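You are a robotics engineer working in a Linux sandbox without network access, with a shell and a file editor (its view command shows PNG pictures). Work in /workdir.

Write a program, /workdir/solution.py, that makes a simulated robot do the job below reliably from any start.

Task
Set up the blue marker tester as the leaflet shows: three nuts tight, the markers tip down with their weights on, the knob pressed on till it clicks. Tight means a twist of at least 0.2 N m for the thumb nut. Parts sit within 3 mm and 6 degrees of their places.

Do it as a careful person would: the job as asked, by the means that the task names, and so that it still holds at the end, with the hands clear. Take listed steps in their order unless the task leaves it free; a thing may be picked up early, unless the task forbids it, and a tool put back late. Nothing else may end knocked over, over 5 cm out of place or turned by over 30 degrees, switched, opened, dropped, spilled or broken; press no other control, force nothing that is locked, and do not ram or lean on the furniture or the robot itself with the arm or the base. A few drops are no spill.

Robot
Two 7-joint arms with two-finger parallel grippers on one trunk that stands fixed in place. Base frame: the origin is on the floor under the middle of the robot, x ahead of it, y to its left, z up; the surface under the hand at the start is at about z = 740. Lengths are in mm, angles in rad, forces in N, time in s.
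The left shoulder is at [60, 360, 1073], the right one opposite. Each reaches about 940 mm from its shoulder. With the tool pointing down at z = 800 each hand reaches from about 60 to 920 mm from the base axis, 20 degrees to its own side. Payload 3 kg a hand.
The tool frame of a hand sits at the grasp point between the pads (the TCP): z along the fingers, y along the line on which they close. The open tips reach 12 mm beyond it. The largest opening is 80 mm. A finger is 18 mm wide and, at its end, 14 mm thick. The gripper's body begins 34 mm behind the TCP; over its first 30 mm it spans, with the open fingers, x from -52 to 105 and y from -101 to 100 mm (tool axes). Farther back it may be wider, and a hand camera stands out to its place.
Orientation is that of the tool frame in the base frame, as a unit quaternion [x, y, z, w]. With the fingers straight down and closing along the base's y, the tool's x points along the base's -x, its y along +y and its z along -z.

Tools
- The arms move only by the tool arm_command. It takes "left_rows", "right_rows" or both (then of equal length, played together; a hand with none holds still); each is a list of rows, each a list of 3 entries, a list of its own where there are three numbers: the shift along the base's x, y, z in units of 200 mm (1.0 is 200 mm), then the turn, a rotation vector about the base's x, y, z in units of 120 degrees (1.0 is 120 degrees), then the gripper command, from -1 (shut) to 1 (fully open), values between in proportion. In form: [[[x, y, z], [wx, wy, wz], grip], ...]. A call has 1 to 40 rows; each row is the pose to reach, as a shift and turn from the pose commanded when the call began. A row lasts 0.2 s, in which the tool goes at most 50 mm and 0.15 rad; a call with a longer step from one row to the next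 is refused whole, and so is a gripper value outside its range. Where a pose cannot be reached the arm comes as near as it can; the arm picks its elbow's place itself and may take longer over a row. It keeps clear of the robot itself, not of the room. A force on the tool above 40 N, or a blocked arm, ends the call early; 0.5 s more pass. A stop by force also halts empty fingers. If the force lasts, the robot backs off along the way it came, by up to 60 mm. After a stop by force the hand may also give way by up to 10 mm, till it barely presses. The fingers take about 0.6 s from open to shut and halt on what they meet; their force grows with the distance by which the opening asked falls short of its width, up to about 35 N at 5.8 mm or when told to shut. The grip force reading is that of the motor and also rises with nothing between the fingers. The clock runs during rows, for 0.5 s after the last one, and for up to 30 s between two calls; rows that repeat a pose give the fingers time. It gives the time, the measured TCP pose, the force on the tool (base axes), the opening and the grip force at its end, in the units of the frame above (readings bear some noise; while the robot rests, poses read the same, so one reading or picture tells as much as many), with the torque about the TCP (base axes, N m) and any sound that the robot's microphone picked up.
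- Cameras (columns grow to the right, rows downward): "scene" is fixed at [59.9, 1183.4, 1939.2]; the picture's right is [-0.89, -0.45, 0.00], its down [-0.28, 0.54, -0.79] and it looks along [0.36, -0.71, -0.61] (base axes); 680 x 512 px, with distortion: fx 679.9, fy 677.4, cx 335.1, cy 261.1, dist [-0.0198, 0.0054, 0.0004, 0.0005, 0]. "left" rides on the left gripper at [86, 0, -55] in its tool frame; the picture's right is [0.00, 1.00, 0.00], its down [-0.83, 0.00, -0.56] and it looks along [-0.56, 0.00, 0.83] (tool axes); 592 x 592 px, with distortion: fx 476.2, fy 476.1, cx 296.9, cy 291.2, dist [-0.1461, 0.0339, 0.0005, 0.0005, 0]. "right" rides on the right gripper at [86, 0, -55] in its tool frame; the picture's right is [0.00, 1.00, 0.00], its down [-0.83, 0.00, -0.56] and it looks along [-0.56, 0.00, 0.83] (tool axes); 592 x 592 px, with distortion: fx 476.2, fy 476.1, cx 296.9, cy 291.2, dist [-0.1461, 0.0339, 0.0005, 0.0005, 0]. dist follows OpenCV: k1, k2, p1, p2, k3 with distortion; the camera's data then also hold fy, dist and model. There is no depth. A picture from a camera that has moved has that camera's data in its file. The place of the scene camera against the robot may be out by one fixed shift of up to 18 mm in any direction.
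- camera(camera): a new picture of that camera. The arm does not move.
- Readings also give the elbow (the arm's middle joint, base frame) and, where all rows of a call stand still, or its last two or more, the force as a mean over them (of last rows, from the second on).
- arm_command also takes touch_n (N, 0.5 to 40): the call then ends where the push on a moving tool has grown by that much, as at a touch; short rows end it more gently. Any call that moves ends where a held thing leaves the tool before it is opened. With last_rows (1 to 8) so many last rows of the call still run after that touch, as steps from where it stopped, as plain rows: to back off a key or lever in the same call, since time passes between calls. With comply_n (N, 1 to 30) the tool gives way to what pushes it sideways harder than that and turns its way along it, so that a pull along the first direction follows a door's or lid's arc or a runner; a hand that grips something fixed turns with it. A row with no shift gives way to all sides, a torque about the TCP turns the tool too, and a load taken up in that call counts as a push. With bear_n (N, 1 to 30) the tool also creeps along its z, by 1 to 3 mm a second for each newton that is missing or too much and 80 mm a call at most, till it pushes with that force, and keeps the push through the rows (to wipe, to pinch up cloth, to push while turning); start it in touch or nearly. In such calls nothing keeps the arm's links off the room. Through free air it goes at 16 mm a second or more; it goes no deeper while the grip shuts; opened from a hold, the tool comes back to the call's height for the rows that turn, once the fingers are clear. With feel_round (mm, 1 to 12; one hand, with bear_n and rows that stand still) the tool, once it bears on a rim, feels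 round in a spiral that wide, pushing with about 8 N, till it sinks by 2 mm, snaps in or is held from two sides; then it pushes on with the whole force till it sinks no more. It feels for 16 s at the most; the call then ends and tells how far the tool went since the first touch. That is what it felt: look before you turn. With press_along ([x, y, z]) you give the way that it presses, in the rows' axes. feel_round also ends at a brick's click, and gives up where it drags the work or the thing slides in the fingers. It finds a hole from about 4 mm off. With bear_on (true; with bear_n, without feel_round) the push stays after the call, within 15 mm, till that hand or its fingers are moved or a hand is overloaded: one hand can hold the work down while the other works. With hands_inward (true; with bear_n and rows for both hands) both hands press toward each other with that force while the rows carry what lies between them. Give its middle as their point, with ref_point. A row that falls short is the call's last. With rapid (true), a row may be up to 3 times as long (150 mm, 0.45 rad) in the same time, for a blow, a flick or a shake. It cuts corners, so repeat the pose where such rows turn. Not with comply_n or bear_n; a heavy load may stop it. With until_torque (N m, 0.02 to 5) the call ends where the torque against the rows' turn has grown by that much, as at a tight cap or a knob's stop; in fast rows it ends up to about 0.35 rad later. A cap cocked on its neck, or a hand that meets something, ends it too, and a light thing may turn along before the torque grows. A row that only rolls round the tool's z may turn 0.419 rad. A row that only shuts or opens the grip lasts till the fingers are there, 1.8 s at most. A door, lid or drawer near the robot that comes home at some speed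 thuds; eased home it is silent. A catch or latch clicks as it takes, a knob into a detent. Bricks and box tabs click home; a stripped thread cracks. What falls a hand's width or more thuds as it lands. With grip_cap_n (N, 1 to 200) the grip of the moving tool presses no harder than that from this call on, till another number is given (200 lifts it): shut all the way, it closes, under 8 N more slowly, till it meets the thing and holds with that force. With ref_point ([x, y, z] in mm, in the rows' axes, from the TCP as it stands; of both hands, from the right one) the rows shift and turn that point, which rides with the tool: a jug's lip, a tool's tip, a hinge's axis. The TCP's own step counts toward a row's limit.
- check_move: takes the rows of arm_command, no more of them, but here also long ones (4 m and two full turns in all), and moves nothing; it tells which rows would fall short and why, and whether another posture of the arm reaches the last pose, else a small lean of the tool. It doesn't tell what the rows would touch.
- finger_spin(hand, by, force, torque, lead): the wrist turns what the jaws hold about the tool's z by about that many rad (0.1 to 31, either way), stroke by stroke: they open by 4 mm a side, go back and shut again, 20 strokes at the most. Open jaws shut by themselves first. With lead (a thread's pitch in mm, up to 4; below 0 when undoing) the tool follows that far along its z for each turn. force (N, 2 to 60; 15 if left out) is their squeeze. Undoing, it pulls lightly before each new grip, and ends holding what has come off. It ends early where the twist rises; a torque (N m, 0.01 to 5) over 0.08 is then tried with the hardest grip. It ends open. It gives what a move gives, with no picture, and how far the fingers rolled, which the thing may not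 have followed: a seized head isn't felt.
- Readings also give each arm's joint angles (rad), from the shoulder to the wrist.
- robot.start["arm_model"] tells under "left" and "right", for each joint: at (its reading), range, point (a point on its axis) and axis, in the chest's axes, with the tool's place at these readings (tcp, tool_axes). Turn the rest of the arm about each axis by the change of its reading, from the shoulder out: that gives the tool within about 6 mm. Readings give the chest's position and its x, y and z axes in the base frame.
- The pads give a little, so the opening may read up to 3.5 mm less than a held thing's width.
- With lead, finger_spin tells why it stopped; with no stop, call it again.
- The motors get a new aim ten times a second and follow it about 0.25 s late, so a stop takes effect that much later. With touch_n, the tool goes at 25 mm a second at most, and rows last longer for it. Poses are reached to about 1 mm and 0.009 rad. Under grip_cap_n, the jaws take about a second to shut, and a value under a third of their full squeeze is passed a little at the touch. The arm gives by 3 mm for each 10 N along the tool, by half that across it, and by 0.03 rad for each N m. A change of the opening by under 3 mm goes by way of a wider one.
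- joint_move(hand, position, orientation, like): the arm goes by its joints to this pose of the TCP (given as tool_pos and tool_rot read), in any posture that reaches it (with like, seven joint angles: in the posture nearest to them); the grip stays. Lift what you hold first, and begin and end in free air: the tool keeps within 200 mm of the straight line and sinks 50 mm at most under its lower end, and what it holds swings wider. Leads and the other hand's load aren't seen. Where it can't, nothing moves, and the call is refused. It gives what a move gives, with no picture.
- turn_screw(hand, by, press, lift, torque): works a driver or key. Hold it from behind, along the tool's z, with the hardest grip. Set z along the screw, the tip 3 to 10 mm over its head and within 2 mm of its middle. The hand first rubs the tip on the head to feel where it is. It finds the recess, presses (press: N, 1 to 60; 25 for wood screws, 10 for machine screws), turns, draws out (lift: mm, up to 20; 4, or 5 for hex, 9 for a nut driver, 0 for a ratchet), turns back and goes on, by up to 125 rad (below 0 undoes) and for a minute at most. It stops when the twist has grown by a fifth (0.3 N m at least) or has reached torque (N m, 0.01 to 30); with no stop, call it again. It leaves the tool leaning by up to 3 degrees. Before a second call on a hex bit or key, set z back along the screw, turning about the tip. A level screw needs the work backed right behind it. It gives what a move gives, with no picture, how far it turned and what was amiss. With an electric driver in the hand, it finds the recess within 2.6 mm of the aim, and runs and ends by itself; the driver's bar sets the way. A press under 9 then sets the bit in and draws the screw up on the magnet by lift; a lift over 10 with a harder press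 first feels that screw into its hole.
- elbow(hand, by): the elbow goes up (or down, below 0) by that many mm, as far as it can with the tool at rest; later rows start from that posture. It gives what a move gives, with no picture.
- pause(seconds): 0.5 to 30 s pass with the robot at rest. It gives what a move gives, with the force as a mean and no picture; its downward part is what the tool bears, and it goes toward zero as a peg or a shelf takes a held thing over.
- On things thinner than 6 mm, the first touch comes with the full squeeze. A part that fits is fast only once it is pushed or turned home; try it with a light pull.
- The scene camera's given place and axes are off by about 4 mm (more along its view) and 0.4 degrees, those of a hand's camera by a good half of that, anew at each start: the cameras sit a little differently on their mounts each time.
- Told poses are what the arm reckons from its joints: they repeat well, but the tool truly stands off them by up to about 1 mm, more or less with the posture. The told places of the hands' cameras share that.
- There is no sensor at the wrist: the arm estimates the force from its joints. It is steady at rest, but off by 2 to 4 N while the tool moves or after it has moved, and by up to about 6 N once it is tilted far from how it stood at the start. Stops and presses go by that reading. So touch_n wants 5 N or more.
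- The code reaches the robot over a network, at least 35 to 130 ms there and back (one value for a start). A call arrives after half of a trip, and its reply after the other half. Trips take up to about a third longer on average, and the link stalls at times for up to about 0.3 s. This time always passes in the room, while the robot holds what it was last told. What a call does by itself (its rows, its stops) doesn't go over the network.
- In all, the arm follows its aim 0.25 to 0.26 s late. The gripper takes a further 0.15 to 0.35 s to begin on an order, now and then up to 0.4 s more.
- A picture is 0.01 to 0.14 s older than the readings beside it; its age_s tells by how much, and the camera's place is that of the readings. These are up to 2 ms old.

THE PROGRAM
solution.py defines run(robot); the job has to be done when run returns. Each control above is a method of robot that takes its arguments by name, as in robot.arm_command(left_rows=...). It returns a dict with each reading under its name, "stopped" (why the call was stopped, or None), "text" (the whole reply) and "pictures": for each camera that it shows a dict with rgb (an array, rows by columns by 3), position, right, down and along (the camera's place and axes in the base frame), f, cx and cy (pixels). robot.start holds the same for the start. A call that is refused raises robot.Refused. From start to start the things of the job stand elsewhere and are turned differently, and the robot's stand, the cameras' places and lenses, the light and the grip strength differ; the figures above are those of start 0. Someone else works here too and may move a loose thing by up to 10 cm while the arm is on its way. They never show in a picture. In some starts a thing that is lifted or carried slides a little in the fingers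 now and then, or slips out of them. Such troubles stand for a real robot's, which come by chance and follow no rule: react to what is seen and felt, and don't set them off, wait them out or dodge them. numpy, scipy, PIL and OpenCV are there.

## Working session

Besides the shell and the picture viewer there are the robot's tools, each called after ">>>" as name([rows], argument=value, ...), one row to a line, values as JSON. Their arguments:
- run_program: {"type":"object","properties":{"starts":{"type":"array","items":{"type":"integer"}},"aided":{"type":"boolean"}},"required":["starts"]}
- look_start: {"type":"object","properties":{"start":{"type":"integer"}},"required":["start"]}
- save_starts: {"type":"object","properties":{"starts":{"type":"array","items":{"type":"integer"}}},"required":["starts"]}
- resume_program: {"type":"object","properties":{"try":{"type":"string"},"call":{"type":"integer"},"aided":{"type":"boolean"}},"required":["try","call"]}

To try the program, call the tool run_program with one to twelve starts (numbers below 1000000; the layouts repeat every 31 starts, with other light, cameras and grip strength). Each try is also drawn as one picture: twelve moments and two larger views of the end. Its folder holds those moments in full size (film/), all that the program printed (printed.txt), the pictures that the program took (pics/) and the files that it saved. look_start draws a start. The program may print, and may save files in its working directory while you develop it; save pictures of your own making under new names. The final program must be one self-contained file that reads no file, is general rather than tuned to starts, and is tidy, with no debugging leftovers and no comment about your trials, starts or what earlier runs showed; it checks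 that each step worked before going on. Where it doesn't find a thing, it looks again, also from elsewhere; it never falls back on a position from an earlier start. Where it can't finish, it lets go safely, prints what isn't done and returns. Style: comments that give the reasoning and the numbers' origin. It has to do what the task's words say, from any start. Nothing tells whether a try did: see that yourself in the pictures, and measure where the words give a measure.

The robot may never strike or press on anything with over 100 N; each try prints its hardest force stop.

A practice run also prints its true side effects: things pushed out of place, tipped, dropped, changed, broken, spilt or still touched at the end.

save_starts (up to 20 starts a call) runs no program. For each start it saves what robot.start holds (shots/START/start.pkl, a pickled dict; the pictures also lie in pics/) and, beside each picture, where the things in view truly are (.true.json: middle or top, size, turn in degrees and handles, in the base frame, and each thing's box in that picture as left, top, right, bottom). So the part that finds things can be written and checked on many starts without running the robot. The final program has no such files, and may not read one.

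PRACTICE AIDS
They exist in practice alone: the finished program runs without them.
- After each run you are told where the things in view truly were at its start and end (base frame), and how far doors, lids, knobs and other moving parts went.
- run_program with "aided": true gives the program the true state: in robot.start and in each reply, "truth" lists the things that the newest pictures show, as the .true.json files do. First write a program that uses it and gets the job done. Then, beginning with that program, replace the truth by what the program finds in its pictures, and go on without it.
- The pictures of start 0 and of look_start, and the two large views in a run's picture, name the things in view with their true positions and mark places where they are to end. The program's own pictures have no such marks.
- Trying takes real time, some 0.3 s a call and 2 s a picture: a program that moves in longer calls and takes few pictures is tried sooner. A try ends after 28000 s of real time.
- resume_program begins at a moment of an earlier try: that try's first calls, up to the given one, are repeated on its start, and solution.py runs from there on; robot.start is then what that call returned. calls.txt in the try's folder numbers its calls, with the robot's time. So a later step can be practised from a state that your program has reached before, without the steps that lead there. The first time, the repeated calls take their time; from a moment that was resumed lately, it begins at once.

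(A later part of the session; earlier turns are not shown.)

```bash
cd /workdir && ls && wc -l src/*.py
```

```text
bak
big.pkl
build.sh
collect.py
dev.py
dv.py
foot.py
lib0.py
lib1.py
mounts0.pkl
pics
runs
shots
solution.py
src
start0
tab.py
v
worlds.pkl
   196 src/s1_shapes.py
   203 src/s2_vision.py
   173 src/s3_kit.py
   148 src/s4_world.py
   224 src/s5_search.py
   470 src/s6_plan.py
   214 src/s7_arm.py
   280 src/s8_scene.py
   383 src/s9_job.py
  2291 total
```

```bash
cd /workdir && cat src/s9_job.py
```

```text
# ---------------------------------------------------------------- the job

# The survey: where the left and the right camera go, from the tester's middle, and the hands' yaw and
# pitch. From 400 mm over the mat each place is seen twice or more; the last two stops look straight
# down into the gap behind the tester.
SURVEY = (((-270, 400), (-270, 20), 0, 18), ((-270, 200), (-270, -200), 0, 18),
          ((-90, 170), (-70, -220), 0, 15), ((-70, 400), (-90, 20), 0, 15),
          ((110, 380), (110, 20), 180, 34), ((110, 170), (110, -190), 180, 34))
SURVEY_SHIFTS = (0, 0), (-25, -50), (20, 50), (-40, 20), (10, -90)  # so that no survey repeats the last
HOVER = 18      # mm over a mouth from which the camera sees past the held part
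TIGHT = 0.2     # N m, as the task asks
NEARLY_OFF = 2.7  # mm: the 3 that are allowed, less what the pictures may err
MOST_FAILURES = 8  # of one step


class Job:
    def __init__(self, robot):
        self.hands, self.scene, self.steps = Hands(robot), Scene(), leaflet()
        self.surveys, self.exact = 0, False

    @property
    def undone(self):
        return [step for step in self.steps if not step.thing]

    def work(self):
        """Whatever goes wrong, the answer is the same: empty the hands, look at everything again, go on."""
        while self.undone and self.undone[0].failures < MOST_FAILURES:
            try:
                self.empty_hands()
                self.survey()
                # What can't be got out early may come free once more parts are off the table.
                for thing in self.scene.urgent(self.undone) if self.undone[0].failures < MOST_FAILURES / 2 else ():
                    self.get_out(thing)
                for step in self.undone:
                    self.perform(step)
                self.exact = self.inspect()
            except Trouble as trouble:
                print(f'Looking again: {trouble}.')
                for step in self.undone[:1]:
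                    step.failures += 1

    def empty_hands(self):
        """Sets down what is held, and lifts both hands clear."""
        for arm in self.hands.arms.values():
            if arm.thing:
                arm.look_past_load()
                self.set_down(arm, self.scene.parking_place(arm))
            elif not arm.opening:
                arm.let_go()
            arm.park(self.scene.room())

    def finish(self):
        """Leaves the hands empty and clear. What can't be taken to a bare place is lowered where it is."""
        for attempt in range(4):
            with contextlib.suppress(Trouble):
                for arm in self.hands.arms.values():
                    if arm.thing and attempt > 1:
                        arm.feel(arm.pose, arm.pose.at_height(TABLE))
                        arm.let_go()
                return self.empty_hands()

    # ---- looking

    def rough_centre(self):
        """The tester is the one large blue thing in the first pictures."""
        if self.scene.tester:
            return self.scene.tester.pose.p[:2]
        views = [View(picture, Pose(picture['position'], np.array([picture[axis] for axis in ('right', 'down', 'along')]).T),
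                      colour_cast([picture])) for picture in self.hands.robot.start['pictures'].values()]
        return footprint_matches(TESTER, *blue_maps(views), range(-45, 45, 5))[0].p[:2]

    def survey(self):
        centre = self.rough_centre() + SURVEY_SHIFTS[self.surveys % len(SURVEY_SHIFTS)]
        self.surveys += 1
        shots = {arm: [] for arm in self.hands.arms.values()}
        for *places, yaw, pitch in SURVEY:
            paths = {arm: arm.leg(arm.pose, looking_from(arm.side, np.r_[centre + at, TABLE + 400], yaw, pitch), opening=80)
                     for arm, at in zip(shots, places)}
            stop = self.hands.drive({arm: rows + rows[-1:] * 2 for arm, rows in paths.items()})
            if stop:
                raise Trouble(f'an arm met something: {stop}')
            for arm in shots:
                shots[arm].append(arm.picture())
        for arm in shots:
            if not arm.mount:
                pictures = [picture for picture, _, _ in shots[arm]]
                arm.mount, arm.cast = true_mount(pictures[:3], arm.width)[0], colour_cast(pictures)
        self.scene.take_stock([arm.view(*shot) for arm in shots for shot in shots[arm]])

    def examine(self, arm, thing, tool, opening=None, reach=9):
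        """Looks at a thing from close by, and gives its pose or None. If it isn't as expected, or
        leans on something, a second picture from another side decides."""
        scene, views = self.scene.less(arm.thing), []
        room, relief = scene.room(), scene.relief(thing)
        top = thing.pose.p + max(thing.skin(4)[:, 2].max() - thing.pose.p[2] - 20, 0) * UP
        while len(views) < 2:
            arm.travel(room, vantage(room, relief, arm.side, tool, opening or arm.width, top, views, arm.bulk), opening)
            views.append(arm.look_past_load() if arm.thing else arm.look())
            seen = scene.find_again(thing, views, reach)
            if seen and agree(thing.kind, seen, thing.pose, 4) and not leans(seen):
                break
        return seen

    def follow(self, arm, thing, tool, reach=9):
        """Notes where a thing that was just moved has come to."""
        seen = self.examine(arm, thing, tool, reach=reach)
        if not seen:
            raise self.lose(thing)
        thing.pose = seen

    def lose(self, thing):
        self.scene.things.remove(thing)
        self.scene.ghosts.append(thing)
        return Trouble(f'the {thing.kind.name} is not where it was')

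    def gauge(self):
        """Looks at the markers from three sides, from so low that their tips show under the bar."""
        scene, centre = self.scene, self.scene.tester.pose([*GUIDES[1], 70])
        room, views = scene.room(), []
        arm = self.hands.use(nearer_side(centre), room)
        for yaw in -48, 0, 48:
            arm.travel(room, looking_from(arm.side, centre + about_z(yaw) @ [-170, 0, 165], yaw, -14), 80)
            views.append(arm.look())
        unseen = scene.gauge(views)
        for step in self.steps[-3:]:
            if step.thing in unseen:
                step.undo()
                raise Trouble(f'{step.title} is not on its marker')

    def inspect(self):
        """The plays of bar, bush and marker add up at the weights, and if these sit right, so does all
        that is under them. One that is nearly 3 mm off is set anew. Tells whether all are within that."""
        for tries_left in range(6, -1, -1):
            self.gauge()
            offs = {step: np.linalg.norm(step.thing.pose.p - self.scene.goal(step).p) for step in self.steps[-3:]}
            astray = [step for step, off in offs.items() if off > NEARLY_OFF]
            if not astray or not tries_left:
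                return max(offs.values()) < 3
            for step in astray:
                step.undo()
                self.perform(step, anew=True)

    # ---- moving parts

    def take(self, thing, plan):
        """Grips a thing and gives the arm; gives None if it lies otherwise than the plan has it."""
        scene, kind = self.scene, thing.kind
        arm = self.hands.use(plan.side, scene.room())
        seen = self.examine(arm, thing, plan.pick, plan.opening)
        if not seen:
            # A part that a new survey has found again at a doubtful place is tried by touch.
            if not haunted(scene.ghosts, kind, thing.pose):
                raise self.lose(thing)
            seen = thing.pose
        moved, same = change(kind, thing.pose, seen), agree(kind, seen, thing.pose, 6)
        thing.pose, pick, room = seen, moved @ plan.pick, scene.room(thing)
        if not same or room.sinking(arm.side, pick.p[None], pick.R[None], kind.width, plan.opening)[0, 0] > 0.5:
            return None
        barred, thing.barred = thing.barred, (*thing.barred, (plan.side, plan.grasp.pitch))
        arm.travel(scene.room(), pick.shifted(18 * approach(pick.R) + 10 * UP), plan.opening)
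        if arm.land(room, pick) > 3:
            raise Trouble(f'the fingers met something at the {kind.name}')
        arm.set_fingers(0)
        if not arm.grips(kind):
            raise self.lose(thing)
        # The pads centre the part between them and square it up.
        arm.thing, arm.grasp, arm.source, thing.barred = thing, plan.grasp, moved @ plan.source, barred
        arm.held = Pose(arm.pose.inverse()(seen.p) * [1, 0, 1], plan.grasp.tool.R.T)
        arm.move(arm.pose.shifted(18 * approach(pick.R)), 8)
        return arm

    def set_down(self, arm, target):
        thing = arm.thing
        if arm.land(self.scene.room(thing), arm.carrying(target), beyond=3) > 12:
            # Till the next survey, a twin of the part stands in for whatever is there.
            self.scene.things.append(Thing(thing.kind, target))
            raise Trouble(f'the place meant for the {thing.kind.name} is taken')
        thing.pose = target if target is arm.source else at_rest(thing.kind, arm.load)
        thing.lodged, thing.barred = False, ()
        arm.let_go()

    def set_aside(self, thing, plan):
        if arm := self.take(thing, plan):
            self.set_down(arm, plan.target)
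            thing.moves += 1
            self.follow(arm, thing, arm.pose.shifted(-20 * UP))

    def rake(self, thing, marker, plan):
        """Draws a part out with a marker, stroke by stroke, till a hand can get at it with room to spare."""
        arm = self.take(marker, plan)
        if not arm:
            return
        scene, lender = self.scene.less(marker), next((step for step in self.steps if step.thing is marker), None)
        if lender:
            lender.undo()
        rake = functools.partial(Rake, scene.relief(thing), arm.side)
        stroke = rake(arm.held, thing).plan()
        for _ in range(20):
            if not stroke:
                break
            self.follow(arm, thing, stroke[1].shifted(40 * UP), reach=24)
            aside, task = self.scene.plan_aside(thing), rake(arm.held, thing)
            stroke = None if aside and (aside.picking < 7 or task.arrived) else task.plan()
            if stroke:
                start, end, place = stroke
                arm.travel(scene.room(), start.shifted(38 * UP))
                if not arm.feel(arm.pose, start):
                    arm.feel(start, end)
                    thing.pose, thing.barred = at_rest(thing.kind, Pose([*place, 0], thing.pose.R)), ()
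                # Backing off first keeps the marker from dragging the part up with it.
                back = arm.pose.shifted(2 * unit(start.p - end.p))
                arm.feel(arm.pose, back, back.shifted(38 * UP), force=2 * TOUCH)
        arm.look_past_load()
        if lender:
            self.insert(arm, lender, arm.source)
            self.perform(lender)
        else:
            self.set_down(arm, arm.source)

    def make_way(self, thing):
        """Sets aside the thing or the next one that is in its way. Raking is better than laying markers down.
        If all of these are fitted, one that bears no weight yet is borrowed."""
        found = self.scene.next_aside(thing)
        markers = self.scene.loose(MARKER) or [
            step.thing for step, load in zip(self.steps[-6:-3], self.steps[-3:]) if step.thing and not load.thing]
        if (not found or found[0].kind is MARKER or len(thing.barred) > 1) and (tool := self.scene.choose_rake(thing, markers)):
            self.rake(thing, *tool)
        elif found:
            self.set_aside(*found)
        else:
            thing.barred = ()
            raise Trouble(f'no way to get at the {thing.kind.name}')

    def get_out(self, thing):
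        moves = thing.moves
        for _ in range(10):
            if thing.moves == moves:
                self.make_way(thing)

    def fetch(self, step):
        """Gets the step's part into a hand, in a grasp with which it can be fitted."""
        for _ in range(14):
            thing, plan = self.scene.choose(step)
            if not thing:
                raise Trouble(f'no {step.kind.name} is to be seen')
            if not plan:
                self.make_way(thing)
            elif arm := self.take(thing, plan):
                return arm, plan
        raise Trouble(f'no grasp suits the {step.kind.name}')

    # ---- fitting parts

    def perform(self, step, anew=False):
        if step is self.steps[-3] and not anew:
            self.gauge()
        thing = None if anew else next(self.parts_for_goal(step), None)
        if not thing:
            arm, plan = self.fetch(step)
            thing = arm.thing
            self.insert(arm, step, plan.target)
        if step.kind is NUT:
            self.check(self.tighten(step, thing), step, thing, 0)
        if step.kind is not WEIGHT:
            thing.pose = self.scene.goal(step)
        thing.fitted, step.thing = True, thing
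        print(f'Fitted {step.title}.')

    def parts_for_goal(self, step):
        """After trouble, the part may be at its place already."""
        for thing in self.scene.parts_for(step):
            off = thing.pose.p - self.scene.goal(step).p
            if np.hypot(*off[:2]) < 5 and -3 < off[2] < step.left_over + 2.5 and (self.hands.clicked or step.kind is not KNOB):
                yield thing

    def aim(self, arm, step, room):
        """From the hover, gives the tool poses that have the part upright at the mouth and at the goal."""
        for _ in range(3):
            goal, mouth = self.scene.sight(step, arm.look_past_load(), arm.thing)
            upright = change(step.kind, arm.load, goal) @ arm.load
            entry = arm.carrying(Pose(mouth - step.kind.bottom * UP, upright.R))
            length, angle = sweep(arm.side, arm.pose, entry.shifted(HOVER * UP))
            if length < 5 and angle < 0.05:
                break
            arm.travel(room, entry.shifted(HOVER * UP))
        return entry, arm.carrying(upright).shifted(step.left_over * UP)

    def insert(self, arm, step, target):
        """Lowers the part by touch. Once it is 5 mm in, it is steered to its place on the tester: parts with
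        play would else add their errors up. If it stops short, the hand feels round for the way in."""
        thing, room = arm.thing, self.scene.room(arm.thing)
        arm.travel(room, arm.carrying(target).shifted((step.depth - step.left_over + HOVER) * UP))
        for attempt in range(3):
            entry, home = self.aim(arm, step, room)
            thing.pose, thing.lodged = self.scene.goal(step).shifted(step.left_over * UP), True
            arm.move(entry.shifted(4 * UP), 8)
            inside = entry.shifted(-min(5, step.depth - step.left_over) * UP)
            if inside.p[2] < home.p[2] + 8:
                arm.feel(arm.pose, inside, home, home.shifted(-4 * UP), force=TOUCH + 6 * (step.kind is KNOB))
            elif not arm.feel(arm.pose, inside, home.shifted(3 * UP)):
                # Each call starts from the measured pose, so each halt takes out the arm's error.
                for shift in self.levering(step) if step.kind is WEIGHT else [-4 * UP]:
                    arm.feel(arm.pose, home.shifted(shift))
            if self.short(arm, step, home) and attempt:
                arm.play([(arm.pose, 0)] * 2, bear_n=12 + 10 * (step.kind is KNOB), feel_round=4, press_along=[0, 0, -1])
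                arm.feel(arm.pose, arm.pose.at_height(home.p[2] - 4))
            if not self.short(arm, step, home):
                arm.let_go()
                return self.check(arm, step, thing, step.left_over)
            arm.move(entry.shifted(HOVER * UP), 8)
        raise Trouble(f"{step.title} doesn't go home")

    def levering(self, step):
        """Where a weight goes from its place, just above its seat, so that its marker ends up leaning least
        far. It levers the tip 0.9 mm off the guide, toward the side on which the bar's own play leaves room.
        Then it tips the marker to that same side, far enough to take the bush along."""
        goal = self.scene.goal(step).p
        bar = next(other.thing for other in self.steps if other.kind is BAR)
        marker = next(other.thing for other in self.steps if other.kind is MARKER and other.at == step.at)
        guide = (bar.pose([0, step.at[1], 0]) - goal) * [1, 1, 0]
        tip = (marker.pose(MARKER.bottom * UP) - goal) * [1, 1, 0] - guide
        side = unit(tip - 2 * guide)
        lever = -LEAN * unit(0.9 * side - tip) - LEVER * 0.9 * side
        return [guide + shift + 1.2 * UP for shift in (0, lever, 0, (LEAN - 0.25) * side)]

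    def short(self, arm, step, home):
        if step.kind is KNOB:
            return not self.hands.clicked
        return arm.pose.p[2] - home.p[2] > (1.8 if step.kind is NUT else 3)

    def check(self, arm, step, thing, height):
        """Looks whether the part, now let go, sits where it should."""
        goal = thing.pose = self.scene.goal(step).shifted(height * UP)
        self.follow(arm, thing, arm.pose.shifted(-20 * UP))
        if not agree(step.kind, thing.pose, goal, 7 if step.kind is WEIGHT else 4, 6):
            raise Trouble(f"{step.title} doesn't sit right")

    def tighten(self, step, nut):
        """Turns a nut down stroke by stroke, within the angle in which the hand has room."""
        side, start, degrees = plan_strokes(self.scene.room(nut), self.scene.goal(step))
        if not degrees:
            raise Trouble(f'no room to turn {step.title}')
        arm, wide = self.hands.use(side, self.scene.room()), NUT.width + RELEASE
        seen = self.examine(arm, nut, start, wide)
        if not seen:
            raise self.lose(nut)
        start = start.shifted((seen.p - self.scene.goal(step).p) * [1, 1, 0])
        arm.travel(self.scene.room(), start.shifted(28 * UP), wide)
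        if arm.land(self.scene.room(nut), start) > 3:
            raise Trouble(f'the fingers met something at {step.title}')
        arm.set_fingers(0)
        if not arm.grips(NUT):
            raise Trouble(f'{step.title} is not on its thread')
        # All but the last tenth of a turn of the thread runs free.
        stroke, free = np.radians(degrees), 2 * np.pi * (step.left_over / PITCH - 0.1)
        if seen.p[2] > self.scene.goal(step).p[2] + step.left_over / 2:
            strokes = int(free / stroke) + 1
            arm.run_down(free / strokes, strokes)
        # The torque that is asked must be met twice, since one reading may be wrong. Two more strokes
        # then add a margin, as far as the pads hold.
        met = 0
        for _ in range(int(free / min(stroke, np.pi / 2)) + 4):
            met += arm.twist(min(stroke, np.pi / 2), TIGHT)
            if met == 2:
                for _ in range(2):
                    arm.twist(min(stroke, 1.1), TIGHT + 0.15)
                arm.let_go()
                return arm
        raise Trouble(f"{step.title} doesn't get tight")


def run(robot):
    job = Job(robot)
    try:
        job.work()
    finally:
        job.finish()
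        if job.undone:
            print('Not done: ' + ', '.join(step.title for step in job.undone) + '.')
        else:
            print('The tester is set up.' if job.exact else 'All is fitted, but a weight may be over 3 mm off its place.')
```

```bash
cd /workdir && cat src/s8_scene.py
```

```text
# ---------------------------------------------------------------- the scene

MOVABLE = MARKER, PILLAR, DISC, BAR, *SMALL_KINDS  # those that are the most trouble to move come first
DEAR = 14  # the price of a move above which it is better to set the part down elsewhere first


class Scene:
    """What is known about the things on the table, and what can be done with them."""

    def __init__(self):
        self.things, self.ghosts, self.ground, self.tester = [], [], BARE_TABLE, None

    def without(self, *gone):
        return [thing for thing in self.things if thing not in gone]

    def less(self, *gone):
        """The scene as it would be without some things."""
        other = copy.copy(self)
        other.things = self.without(*gone)
        return other

    def relief(self, *gone):
        return Relief(self.ground, self.without(*gone))

    def room(self, *gone):
        return Room(self.relief(*gone))

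    def loose(self, *kinds):
        return [thing for thing in self.things if thing.kind in kinds and not thing.fitted]

    def missing(self, *kinds):
        return [kind for kind in kinds for _ in range(kind.count - sum(thing.kind is kind for thing in self.things))]

    def goal(self, step):
        return self.tester.pose @ Pose([*step.at, step.seat])

    # ---- seeing

    def take_stock(self, views):
        """Keeps what still lies where it lay, and looks for the rest: the large things by their
        footprints, pillars and markers on the board, and then all that is left anywhere."""
        first = not self.tester
        if first:
            self.tester = Thing(TESTER, find_flat(TESTER, views, *blue_maps(views), range(-45, 45, 5))[0], fitted=True)
            self.things = [self.tester]
        else:
            steady(views, [self.tester, *self.loose(BOARD)], self.relief())
        for thing in self.loose(BOARD, *MOVABLE):
            pose = self.find_again(thing, views)
            if not pose:
                self.things.remove(thing)
            elif not agree(thing.kind, pose, thing.pose, 2):
                thing.pose = pose
        covered, bare = mat_maps(views)
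        for kind in self.missing(BOARD, DISC, BAR):
            self.find_large(kind, views, covered, bare)
        if first:
            steady(views, self.things, self.relief())
            for thing in self.things:
                thing.pose = fit(thing.kind.shape, thing.pose, views, FLAT, cover=self.relief(thing))[0]
            self.ground = foreign_ground(covered, bare, self.relief(), self.tester.pose)
        self.find_racked(views)
        self.things += find_parts(views, self.things, self.ground, self.missing(*SMALL_KINDS, PILLAR, MARKER), self.ghosts)
        self.name_colours(views)

    def find_large(self, kind, views, covered, bare):
        known = self.relief()
        free = known.heights == TABLE
        yaws = {BOARD: range(-180, 180, 4), DISC: [0], BAR: range(0, 180, 4)}[kind]
        pose, score = find_flat(kind, views, covered * free, np.maximum(bare, 0.7 * ~free).astype(np.float32), yaws, known)
        if score > SEEN:
            self.things.append(Thing(kind, pose))

    def find_racked(self, views):
        for board in self.loose(BOARD):
            places = [Thing(PILLAR, board.pose @ Pose([*at, 35])) for at in PILLAR_PEGS]
            places += [Thing(MARKER, board.pose @ Pose([*at, 70])) for at in RACK_HOLES]
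            vacant = [thing for thing in places if all(
                np.linalg.norm(thing.pose.p - other.pose.p) > 14 for other in self.loose(thing.kind))]
            for thing, (pose, score) in sorted(((thing, self.refit(thing, views)) for thing in vacant), key=lambda entry: -entry[1][1]):
                if score > SEEN and self.missing(thing.kind):
                    self.things.append(Thing(thing.kind, pose))

    def name_colours(self, views):
        """There is one marker of each colour; those without a name get the names that suit them best."""
        markers = [marker for marker in self.loose(MARKER) if not marker.colour]
        shares = [colour_shares(views, marker.pose, self.relief(marker)) for marker in markers]
        names = itertools.permutations({'black', 'blue', 'red'} - {thing.colour for thing in self.things}, len(markers))
        for marker, name in zip(markers, max(names, key=lambda order: sum(map(dict.get, shares, order)))):
            marker.colour = name

    def refit(self, thing, views):
        """The fit of a thing from the pose that it should have, and its score."""
        kind, cover = thing.kind, self.relief(thing)
        if thing.lodged:
            doubt = [3, 3, 0.2, 2, 2, 0] if kind is WEIGHT else [1, 1, 3, 2, 2, 0.5]
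        else:
            doubt = [3, 3, 0, *[2 * (kind in (PILLAR, MARKER) and thing.pose.tilt < 20)] * 2, 3]
        # Of a tall part the upper end is what shows, and what matters.
        focus = thing.pose([0, 0, max(kind.top - 20, 0) * (thing.pose.tilt < 20) * kind.turned])
        near = best_views(views, focus, cover) if len(views) > 2 and kind.turned else views
        density = 1.4 if len(views) > 2 else 2.2
        return fit(kind.shape, thing.pose, [view.closer(thing.pose.p, kind.size + 20, density) for view in near],
                   doubt, (12, *WIDE), cover)

    def find_again(self, thing, views, reach=9):
        """Where the views show a thing that was known before, or None if it isn't there."""
        if thing.lodged or thing.kind.size > 30:
            pose, score = self.refit(thing, views)
            return pose if score > SEEN else None
        site = Site(views, thing.pose.p, self.without(thing), self.relief(thing), thing.kind.size + 13 + reach)
        worth, pose = site.identify(thing.kind, reach, thing.pose) if site.views else (0, None)
        return pose if worth > LIKELY else None

    def drift(self, view, cover, tilt=0):
        """The arm's reckoning is off by up to 1 mm, by its posture. This gives the shift from the map to
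        where the tester and the parts that sit snugly on it are for the arm as it stands."""
        anchors = [thing for thing in self.things if thing.fitted and thing.kind in (TESTER, KNOB, DISC, NUT, PILLAR)]
        centre = self.tester.pose.p
        return fit(Group(anchors, centre), Pose(centre), [view], [1.2, 1.2, 0.5 + 2 * tilt, tilt, tilt, 0.2], (12, *WIDE),
                   cover)[0] @ Pose(-centre)

    def sight(self, step, view, held):
        """A step's goal, and the middle of the mouth that leads to it, as this view shows them."""
        drift = self.drift(view, self.relief(held))
        mouth = self.tester.pose([*step.at, step.mouth])
        mate = min((thing for thing in self.things if thing.fitted and thing.kind is step.mate),
                   key=lambda thing: np.linalg.norm(thing.pose.p - mouth))
        play = 2 if step.mate is MARKER else 0.8
        seen = fit(mate.kind.shape, drift @ mate.pose, [view.closer(drift(mouth), 24, 2.5)], [play, play, 0.2, 0, 0, 0],
                   WIDE, self.relief(mate, held))[0]
        mouth = seen(mate.kind.top * UP if mate.kind.turned else mate.pose.inverse()(mouth))
        goal = drift @ self.goal(step)
        # What sits in or on a part with play is set at its place on the tester all the same.
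        return goal.shifted((mouth - goal.p) * [1, 1, 0] * (step.mate is TESTER)), mouth

    def gauge(self, views):
        """Finds where bar, markers and weights stand within their play. Gives those that aren't seen."""
        doubts = {BAR: [0.6, 0.6, 0.2, 0, 0, 0.3], MARKER: [2, 2, 0.2, 2, 2, 0], WEIGHT: [3, 3, 0.3, 2, 2, 0]}
        fitted, unseen = [thing for thing in self.things if thing.fitted and thing is not self.tester], []
        # At the height of the weights a camera's tilt of 0.3 degrees counts, so each view is trued to the tester.
        cover = Group(thing for thing in fitted if thing.kind in (BUSH, *doubts))
        for view in views:
            view.camera = self.drift(view, cover, tilt=0.3).inverse() @ view.camera
        for kind, doubt in doubts.items():
            for thing in (thing for thing in fitted if thing.kind is kind):
                near = [view.closer(thing.pose.p, kind.size + 20, 2.2) for view in views]
                pose, score = fit(kind.shape, thing.pose, near, doubt, (12, *WIDE), Group(set(fitted) - {thing}))
                if score > SEEN:
                    thing.pose = pose
                else:
                    unseen.append(thing)
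        return unseen

    # ---- planning

    def parts_for(self, step):
        """Those nearest to the tester come first, since it grows round them."""
        return sorted((thing for thing in self.loose(step.kind) if thing.colour == step.colour),
                      key=lambda thing: np.linalg.norm((thing.pose.p - self.tester.pose.p)[:2]))

    def riders(self, thing):
        """The parts that lie or lean on a thing."""
        top = grown(Relief(BARE_TABLE, [thing]).heights, 1.5)
        found = []
        for other in self.loose(*MOVABLE):
            points = other.skin()
            below = top[cell_of(points)]
            aloft = leans(other.pose) or points[:, 2].min() > TABLE + 3
            if aloft and other.pose.p[2] > thing.pose.p[2] - 3 * (not leans(thing.pose)) and other is not thing and np.any(
                    (below > TABLE) & (np.abs(points[:, 2] - below) < 2.5)):
                found.append(other)
        return found

    def choose(self, step):
        """A part for the step and the plan that takes it straight to its place; None for what there isn't."""
        offers = []
        for thing in self.parts_for(step):
            rests = seated_at(step.kind, self.goal(step).shifted(step.left_over * UP), step.depth + 30)
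            plan = None if self.riders(thing) else plan_move(self.room(thing), thing, rests)
            if plan and (plan.price < DEAR or thing.moves):
                return thing, plan
            aside = self.plan_aside(thing)
            if plan and not (aside and aside.price + 8 < plan.price):
                offers.append((plan.price, thing, plan))
            else:
                offers.append((aside.price + 8 if aside else 99, thing, None))
        return min(offers, key=lambda offer: offer[0])[1:] if offers else (None, None)

    def plan_aside(self, thing, *gone, waiting=()):
        """The plan that sets a thing down on a bare place, were those others gone."""
        if any(rider not in gone for rider in self.riders(thing)):
            return None
        room = self.room(thing, *gone)
        return plan_move(room, thing, self.rests(room, thing, waiting))

    def rests(self, room, thing, waiting=()):
        """Round each part that waits for this one to be moved, as much is kept free as the disc would cover."""
        goal = self.tester.pose.p
        relief = Relief(self.ground, self.without(thing) + [Thing(DISC, Pose(other.pose.p)) for other in waiting])
        return on_table(room, thing, free_spots(relief, thing.kind, thing.pose.p, goal), goal)

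    def parking_place(self, arm):
        """Where a hand can best set down what it holds. An upright marker can only go back to its rack."""
        kind, room, bound, best = arm.thing.kind, self.room(arm.thing), 99, arm.source
        for extra, ps, Rs, rise in self.rests(room, arm.thing)(arm.grasp) if kind is not MARKER or best.tilt > 20 else ():
            bound, place, _ = room.cheapest(arm.side, ps, Rs, extra + posture_prices(arm.side, ps, Rs, rise),
                                            kind.width, [kind.width + RELEASE], bound)
            best = place @ arm.grasp.tool.inverse() if place else best
        return best

    def neighbours(self, thing):
        return [other for kind in MOVABLE for other in self.loose(kind) if other is not thing
                and np.linalg.norm(other.pose.p - thing.pose.p) < other.kind.size + 130]

    def next_aside(self, thing, waiting=()):
        """What has to be set aside next so that this thing can be, with its plan; None if there is no way."""
        plan = self.plan_aside(thing, waiting=waiting)
        if plan and plan.price < 2 * DEAR:
            return thing, plan
        gone = [other for other in self.neighbours(thing) if other not in waiting]
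        freest = self.plan_aside(thing, *gone) if len(waiting) < 3 else None
        for other in list(gone) if freest else ():
            trial = self.plan_aside(thing, *(rest for rest in gone if rest is not other))
            if trial and trial.price < max(1.5 * DEAR, freest.price + 4):
                gone.remove(other)
        for other in gone[::-1] if freest else ():
            found = self.next_aside(other, (*waiting, thing))
            if found:
                return found
        return (thing, plan) if plan else None

    def choose_rake(self, thing, markers):
        """One of the markers and the plan to take it, such that it can rake this thing out; None if there is no way.
        The hand leans outward for reach, with its camera on top."""
        if thing.kind not in SMALL_KINDS or self.riders(thing):
            return None
        sides = sorted(SIDES, key=lambda side: side != nearer_side(thing.pose.p))
        markers = sorted(markers, key=lambda marker: np.linalg.norm(marker.pose.p - thing.pose.p))
        for side, pitch, marker in itertools.product(sides, (37, 20), markers):
            stay = seated_at(MARKER, marker.pose, 60)
            plan = plan_move(self.room(marker), marker,
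                             lambda grasp: stay(grasp) * bool(grasp.pitch == pitch and grasp.tool.p[2] > 50), [side])
            if plan and Rake(self.relief(thing, marker), side, plan.grasp.tool.inverse(), thing).plan():
                return marker, plan
        return None

    def urgent(self, steps):
        """Goes through the steps in thought, and gives the parts that had better be set aside at once:
        they won't go straight to their places, and will be harder to get at when they are due."""
        future, found = self, []
        for step in steps:
            thing, plan = future.choose(step)
            if thing and not plan:
                now, then = self.plan_aside(thing), future.plan_aside(thing)
                if not then or now and now.price + 1 < then.price:
                    found.append(thing)
            future = future.less(thing)
            future.things.append(Thing(step.kind, self.goal(step), fitted=True))
        return found


def leans(pose):
    return abs(pose.tilt - 90 * round(pose.tilt / 90)) > 4


def change(kind, old, new):
    """The least motion that takes a part from one pose to another that looks the same as new."""
    if kind.turned:
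        R = swing(old.axis, new.axis * (-1 if kind.two_ended and new.axis @ old.axis < 0 else 1))
    else:
        R = min((new.R @ about_z(a) @ old.R.T for a in (0, 180)), key=lambda R: -np.trace(R))
    return Pose(new.p, R) @ Pose(-old.p)


def agree(kind, one, other, mm, degrees=10):
    return (np.linalg.norm(one.p - other.p) < mm
            and np.degrees(np.linalg.norm(turn_vector(change(kind, one, other).R))) < degrees)
```

```bash
cd /workdir && cat src/s7_arm.py
```

```text
# ---------------------------------------------------------------- the arms

ROW_SHIFT, ROW_TURN = 45, 0.14  # mm and radians per row, a little under the robot's limits
ROW_ROLL = 0.4                  # the same for a row that only rolls about the fingers
SLOW_ROLL = 0.065               # at this pace the torque reads true to 0.05 N m
TOUCH = 8                       # N; the force reading is off by up to 4 N in motion
ALOFT = 1060                    # a height at which a hand is clear of everything


class Trouble(Exception):
    """Something didn't go as planned; the scene has to be looked at again."""


class Hands:
    """The two arms and their latest readings."""

    def __init__(self, robot):
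        self.robot, self.readings = robot, robot.start
        self.clicked = False
        self.arms = {side: Arm(self, side) for side in SIDES}

    def drive(self, paths, **options):
        """Plays rows of (pose, opening) for one arm or both. Gives the reason of a stop, or None."""
        origins = {arm: arm.pose for arm in paths}
        length = max(map(len, paths.values()))
        for first in range(0, length, 40):
            rows = {}
            for arm, path in paths.items():
                origin = origins[arm]
                piece = (path + path[-1:] * length)[first:min(first + 40, length)]
                rows[arm.side + '_rows'] = [[((pose.p - origin.p) / 200).tolist(),
                                             (turn_vector(pose.R @ origin.R.T) / np.radians(120)).tolist(),
                                             min(float(opening), 80) / 40 - 1] for pose, opening in piece]
                origins[arm], arm.opening = piece[-1]
            try:
                self.readings = self.robot.arm_command(**rows, **options)
            except self.robot.Refused as refusal:
                raise Trouble(f'a move was refused: {refusal}') from None
            self.clicked |= bool(re.search('heard:.*(snap|click)', self.readings['text']))
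            if self.readings['stopped']:
                return self.readings['stopped']
        return None

    def use(self, side, room):
        """One arm works at a time; the other waits well to its own side."""
        for arm in self.arms.values():
            if arm.side != side:
                arm.park(room)
        return self.arms[side]


class Arm:
    def __init__(self, hands, side):
        self.hands, self.side = hands, side
        self.opening = self.width           # as last told
        self.mount, self.cast = None, None  # of its camera, once they are measured
        self.thing, self.held = None, None  # what it holds, and that thing's pose in the tool frame
        self.grasp, self.source = None, None  # how it took that thing, and from where

    def reading(self, name):
        return self.hands.readings[f'{self.side}_{name}']

    @property
    def pose(self):
        return Pose(self.reading('tool_pos'), Rotation.from_quat(self.reading('tool_rot')).as_matrix())

    @property
    def width(self):
        return self.reading('grip_width')

    @property
    def load(self):
        """The pose of what it holds."""
        return self.pose @ self.held

    @property
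    def bulk(self):
        """Points on what it holds, in the tool frame, or None."""
        return self.held(self.thing.kind.shape.skin(4)) if self.thing else None

    def carrying(self, pose):
        """The tool pose that gives this pose to what it holds."""
        return pose @ self.held.inverse()

    def leg(self, start, end, step=ROW_SHIFT, opening=None):
        """The rows of a straight move."""
        length, angle = sweep(self.side, start, end)
        count = int(max(length / step, angle / ROW_TURN)) + 1
        return [(Pose(p, R), self.opening if opening is None else opening)
                for p, R in zip(*between(self.side, start, end, np.arange(1, count + 1) / count))]

    def play(self, rows, **options):
        """Plays rows; only a stop that the options ask for is no trouble."""
        stop = self.hands.drive({self: rows}, **options)
        if self.thing and ('left the tool' in (stop or '') or not self.grips(self.thing.kind)):
            name, self.thing = self.thing.kind.name, None
            raise Trouble(f'the {name} slipped out of the {self.side} hand')
        if stop and (not options or 'passed its limit' in stop):
            raise Trouble(f'the {self.side} arm met something: {stop}')
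        return stop

    def grips(self, kind):
        """The pads give, so the opening reads up to 3.5 mm less than what they hold."""
        return kind.width - 4.5 < self.width < kind.width + 3

    def move(self, end, step=20):
        rows = self.leg(self.pose, end, step)
        self.play(rows + rows[-1:])

    def feel(self, *corners, force=TOUCH):
        """Goes slowly from corner to corner, and tells whether it met something on the way."""
        rows = [row for start, end in zip(corners, corners[1:]) for row in self.leg(start, end, 5)]
        return bool(self.play(rows + rows[-1:], touch_n=force))

    def regrip_rows(self, start, angle):
        """The rows that let go of a nut, roll back by the angle and grip it again."""
        wide = NUT.width + RELEASE
        back = roll_rows(start, angle, wide, ROW_ROLL)
        return [(start, wide), *back, (back[-1][0], 0)]

    def run_down(self, angle, strokes):
        """Turns a nut down the free part of its thread."""
        down = roll_rows(self.pose, -angle, 0, ROW_ROLL)
        self.play((down + down[-1:] + self.regrip_rows(down[-1][0], angle)) * strokes)

    def twist(self, angle, torque):
        """One stroke on a nut, slow enough for the torque to read true. Tells whether it met the torque."""
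        start = self.pose
        met = self.play(roll_rows(start, -angle, 0, SLOW_ROLL), until_torque=torque)
        self.play(self.regrip_rows(self.pose, sweep(self.side, start, self.pose)[1]))
        return bool(met)

    def set_fingers(self, opening):
        self.play([(self.pose, opening)])

    def let_go(self):
        """Opens the fingers a little, and draws them off along their own line."""
        self.thing = None
        self.set_fingers(self.width + RELEASE + 1)
        self.move(self.pose.shifted(20 * approach(self.pose.R)), 8)

    def travel(self, room, end, opening=None):
        """Up, across and down. The arm lags, so it rests for a row or two at each corner."""
        start = self.pose
        widths = sorted([self.width, self.width if opening is None else opening])
        corners, rows = [start, *route(room, self.side, start, end, *widths, self.bulk), end], []
        for i, (here, there) in enumerate(zip(corners, corners[1:])):
            if i % 2:
                rows += self.leg(here, there, opening=opening)
            elif np.linalg.norm(there.p - here.p) > 0.5:
                rows += rows[-1:] + self.leg(here, there, 20, opening if i else None)
            else:
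                continue
            rows += rows[-1:]
        self.play(rows)
        length, angle = sweep(self.side, self.pose, end)
        if length > 8 or angle > 0.08:
            raise Trouble(f'the {self.side} arm fell short of its aim by {length:.0f} mm')

    def land(self, room, end, beyond=0):
        """Comes down to a pose, by touch wherever the hand is within 6 mm of something. Gives the mm that it fell short."""
        near = room.sinking(self.side, end.p[None], end.R[None], self.width, self.width, self.bulk)[0, 2]
        above = end.shifted(18 * approach(end.R))
        top = above.shifted(max(10, near - 12) * UP)
        self.travel(room, top)
        self.feel(top, above, end.shifted(-beyond * UP))
        return self.pose.p[2] - end.p[2]

    def park(self, room):
        place = Pose([400, 480 * SIDES[self.side], ALOFT], DOWN)
        if np.linalg.norm(self.pose.p - place.p) > 20:
            self.travel(room, place)

    def picture(self):
        return self.hands.robot.camera(camera=self.side)['pictures'][self.side], self.pose, self.width

    def view(self, picture, tool, width, *blind):
        return View(picture, tool @ self.mount, self.cast, [*map(tool, finger_hulls(width)), *blind])

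    def look(self):
        return self.view(*self.picture())

    def look_past_load(self):
        """Takes a picture, and corrects from it how the part sits between the pads: they fix it across, but
        it may have slid down or swung between them. Gives the view of what lies beyond."""
        kind, shot = self.thing.kind, self.picture()
        across = self.pose.R[:, 1]
        axes = np.array([unit(np.cross(across, UP)), across, approach(self.pose.R)]).T
        view = self.view(*shot).closer(self.load.p, kind.size + 20, 2.5)
        poses, prices = [fit(kind.shape, self.load, [view], [1, 0.15, 0.8, 0.4, 0.8, 0.4], WIDE, axes=axes)[0]], [0]
        for slide, swung in itertools.product((0, 5, 10, 15, 20), (0, -9, 9)):
            start = self.pose.shifted(-slide * UP) @ Pose(R=turn([0, np.radians(swung), 0])) @ self.held
            poses.append(fit(kind.shape, start, [view], [1, 0.15, 2, 0.4, 3, 0.4], WIDE, axes=axes)[0])
            # One view confuses slide and swing a little, so a fit that has moved must be clearly better.
            prices.append(0.06 + 0.005 * slide + 0.004 * abs(swung))
        proofs = [borne_out(kind.shape, pose, view) for pose in poses]
        scores = np.array([proof.sum() for proof in proofs]) / max(map(len, proofs)) - prices
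        if scores.max() > SEEN:
            self.held = self.pose.inverse() @ poses[np.argmax(scores)]
        return self.view(*shot, self.load(kind.shape.skin(4)))


def roll_rows(start, angle, opening, step):
    """The rows of a turn about the vertical. Only a hand that stands straight may roll faster than it turns."""
    axis, step = (-start.axis, step) if start.tilt > 178.5 else (UP, min(step, ROW_TURN))
    return [(Pose(start.p, turn(a * axis) @ start.R), opening) for a in np.linspace(0, angle, int(abs(angle) / step) + 2)[1:]]


def looking_from(side, eye, yaw, pitch):
    """The tool pose that puts the camera at eye, or as near to it as the arm reaches."""
    R = about_z(yaw) @ turn([0, np.radians(pitch), 0]) @ DOWN
    return within_reach(side, Pose(eye - R @ NOMINAL_MOUNT.p, R), SPAN - 10)
```

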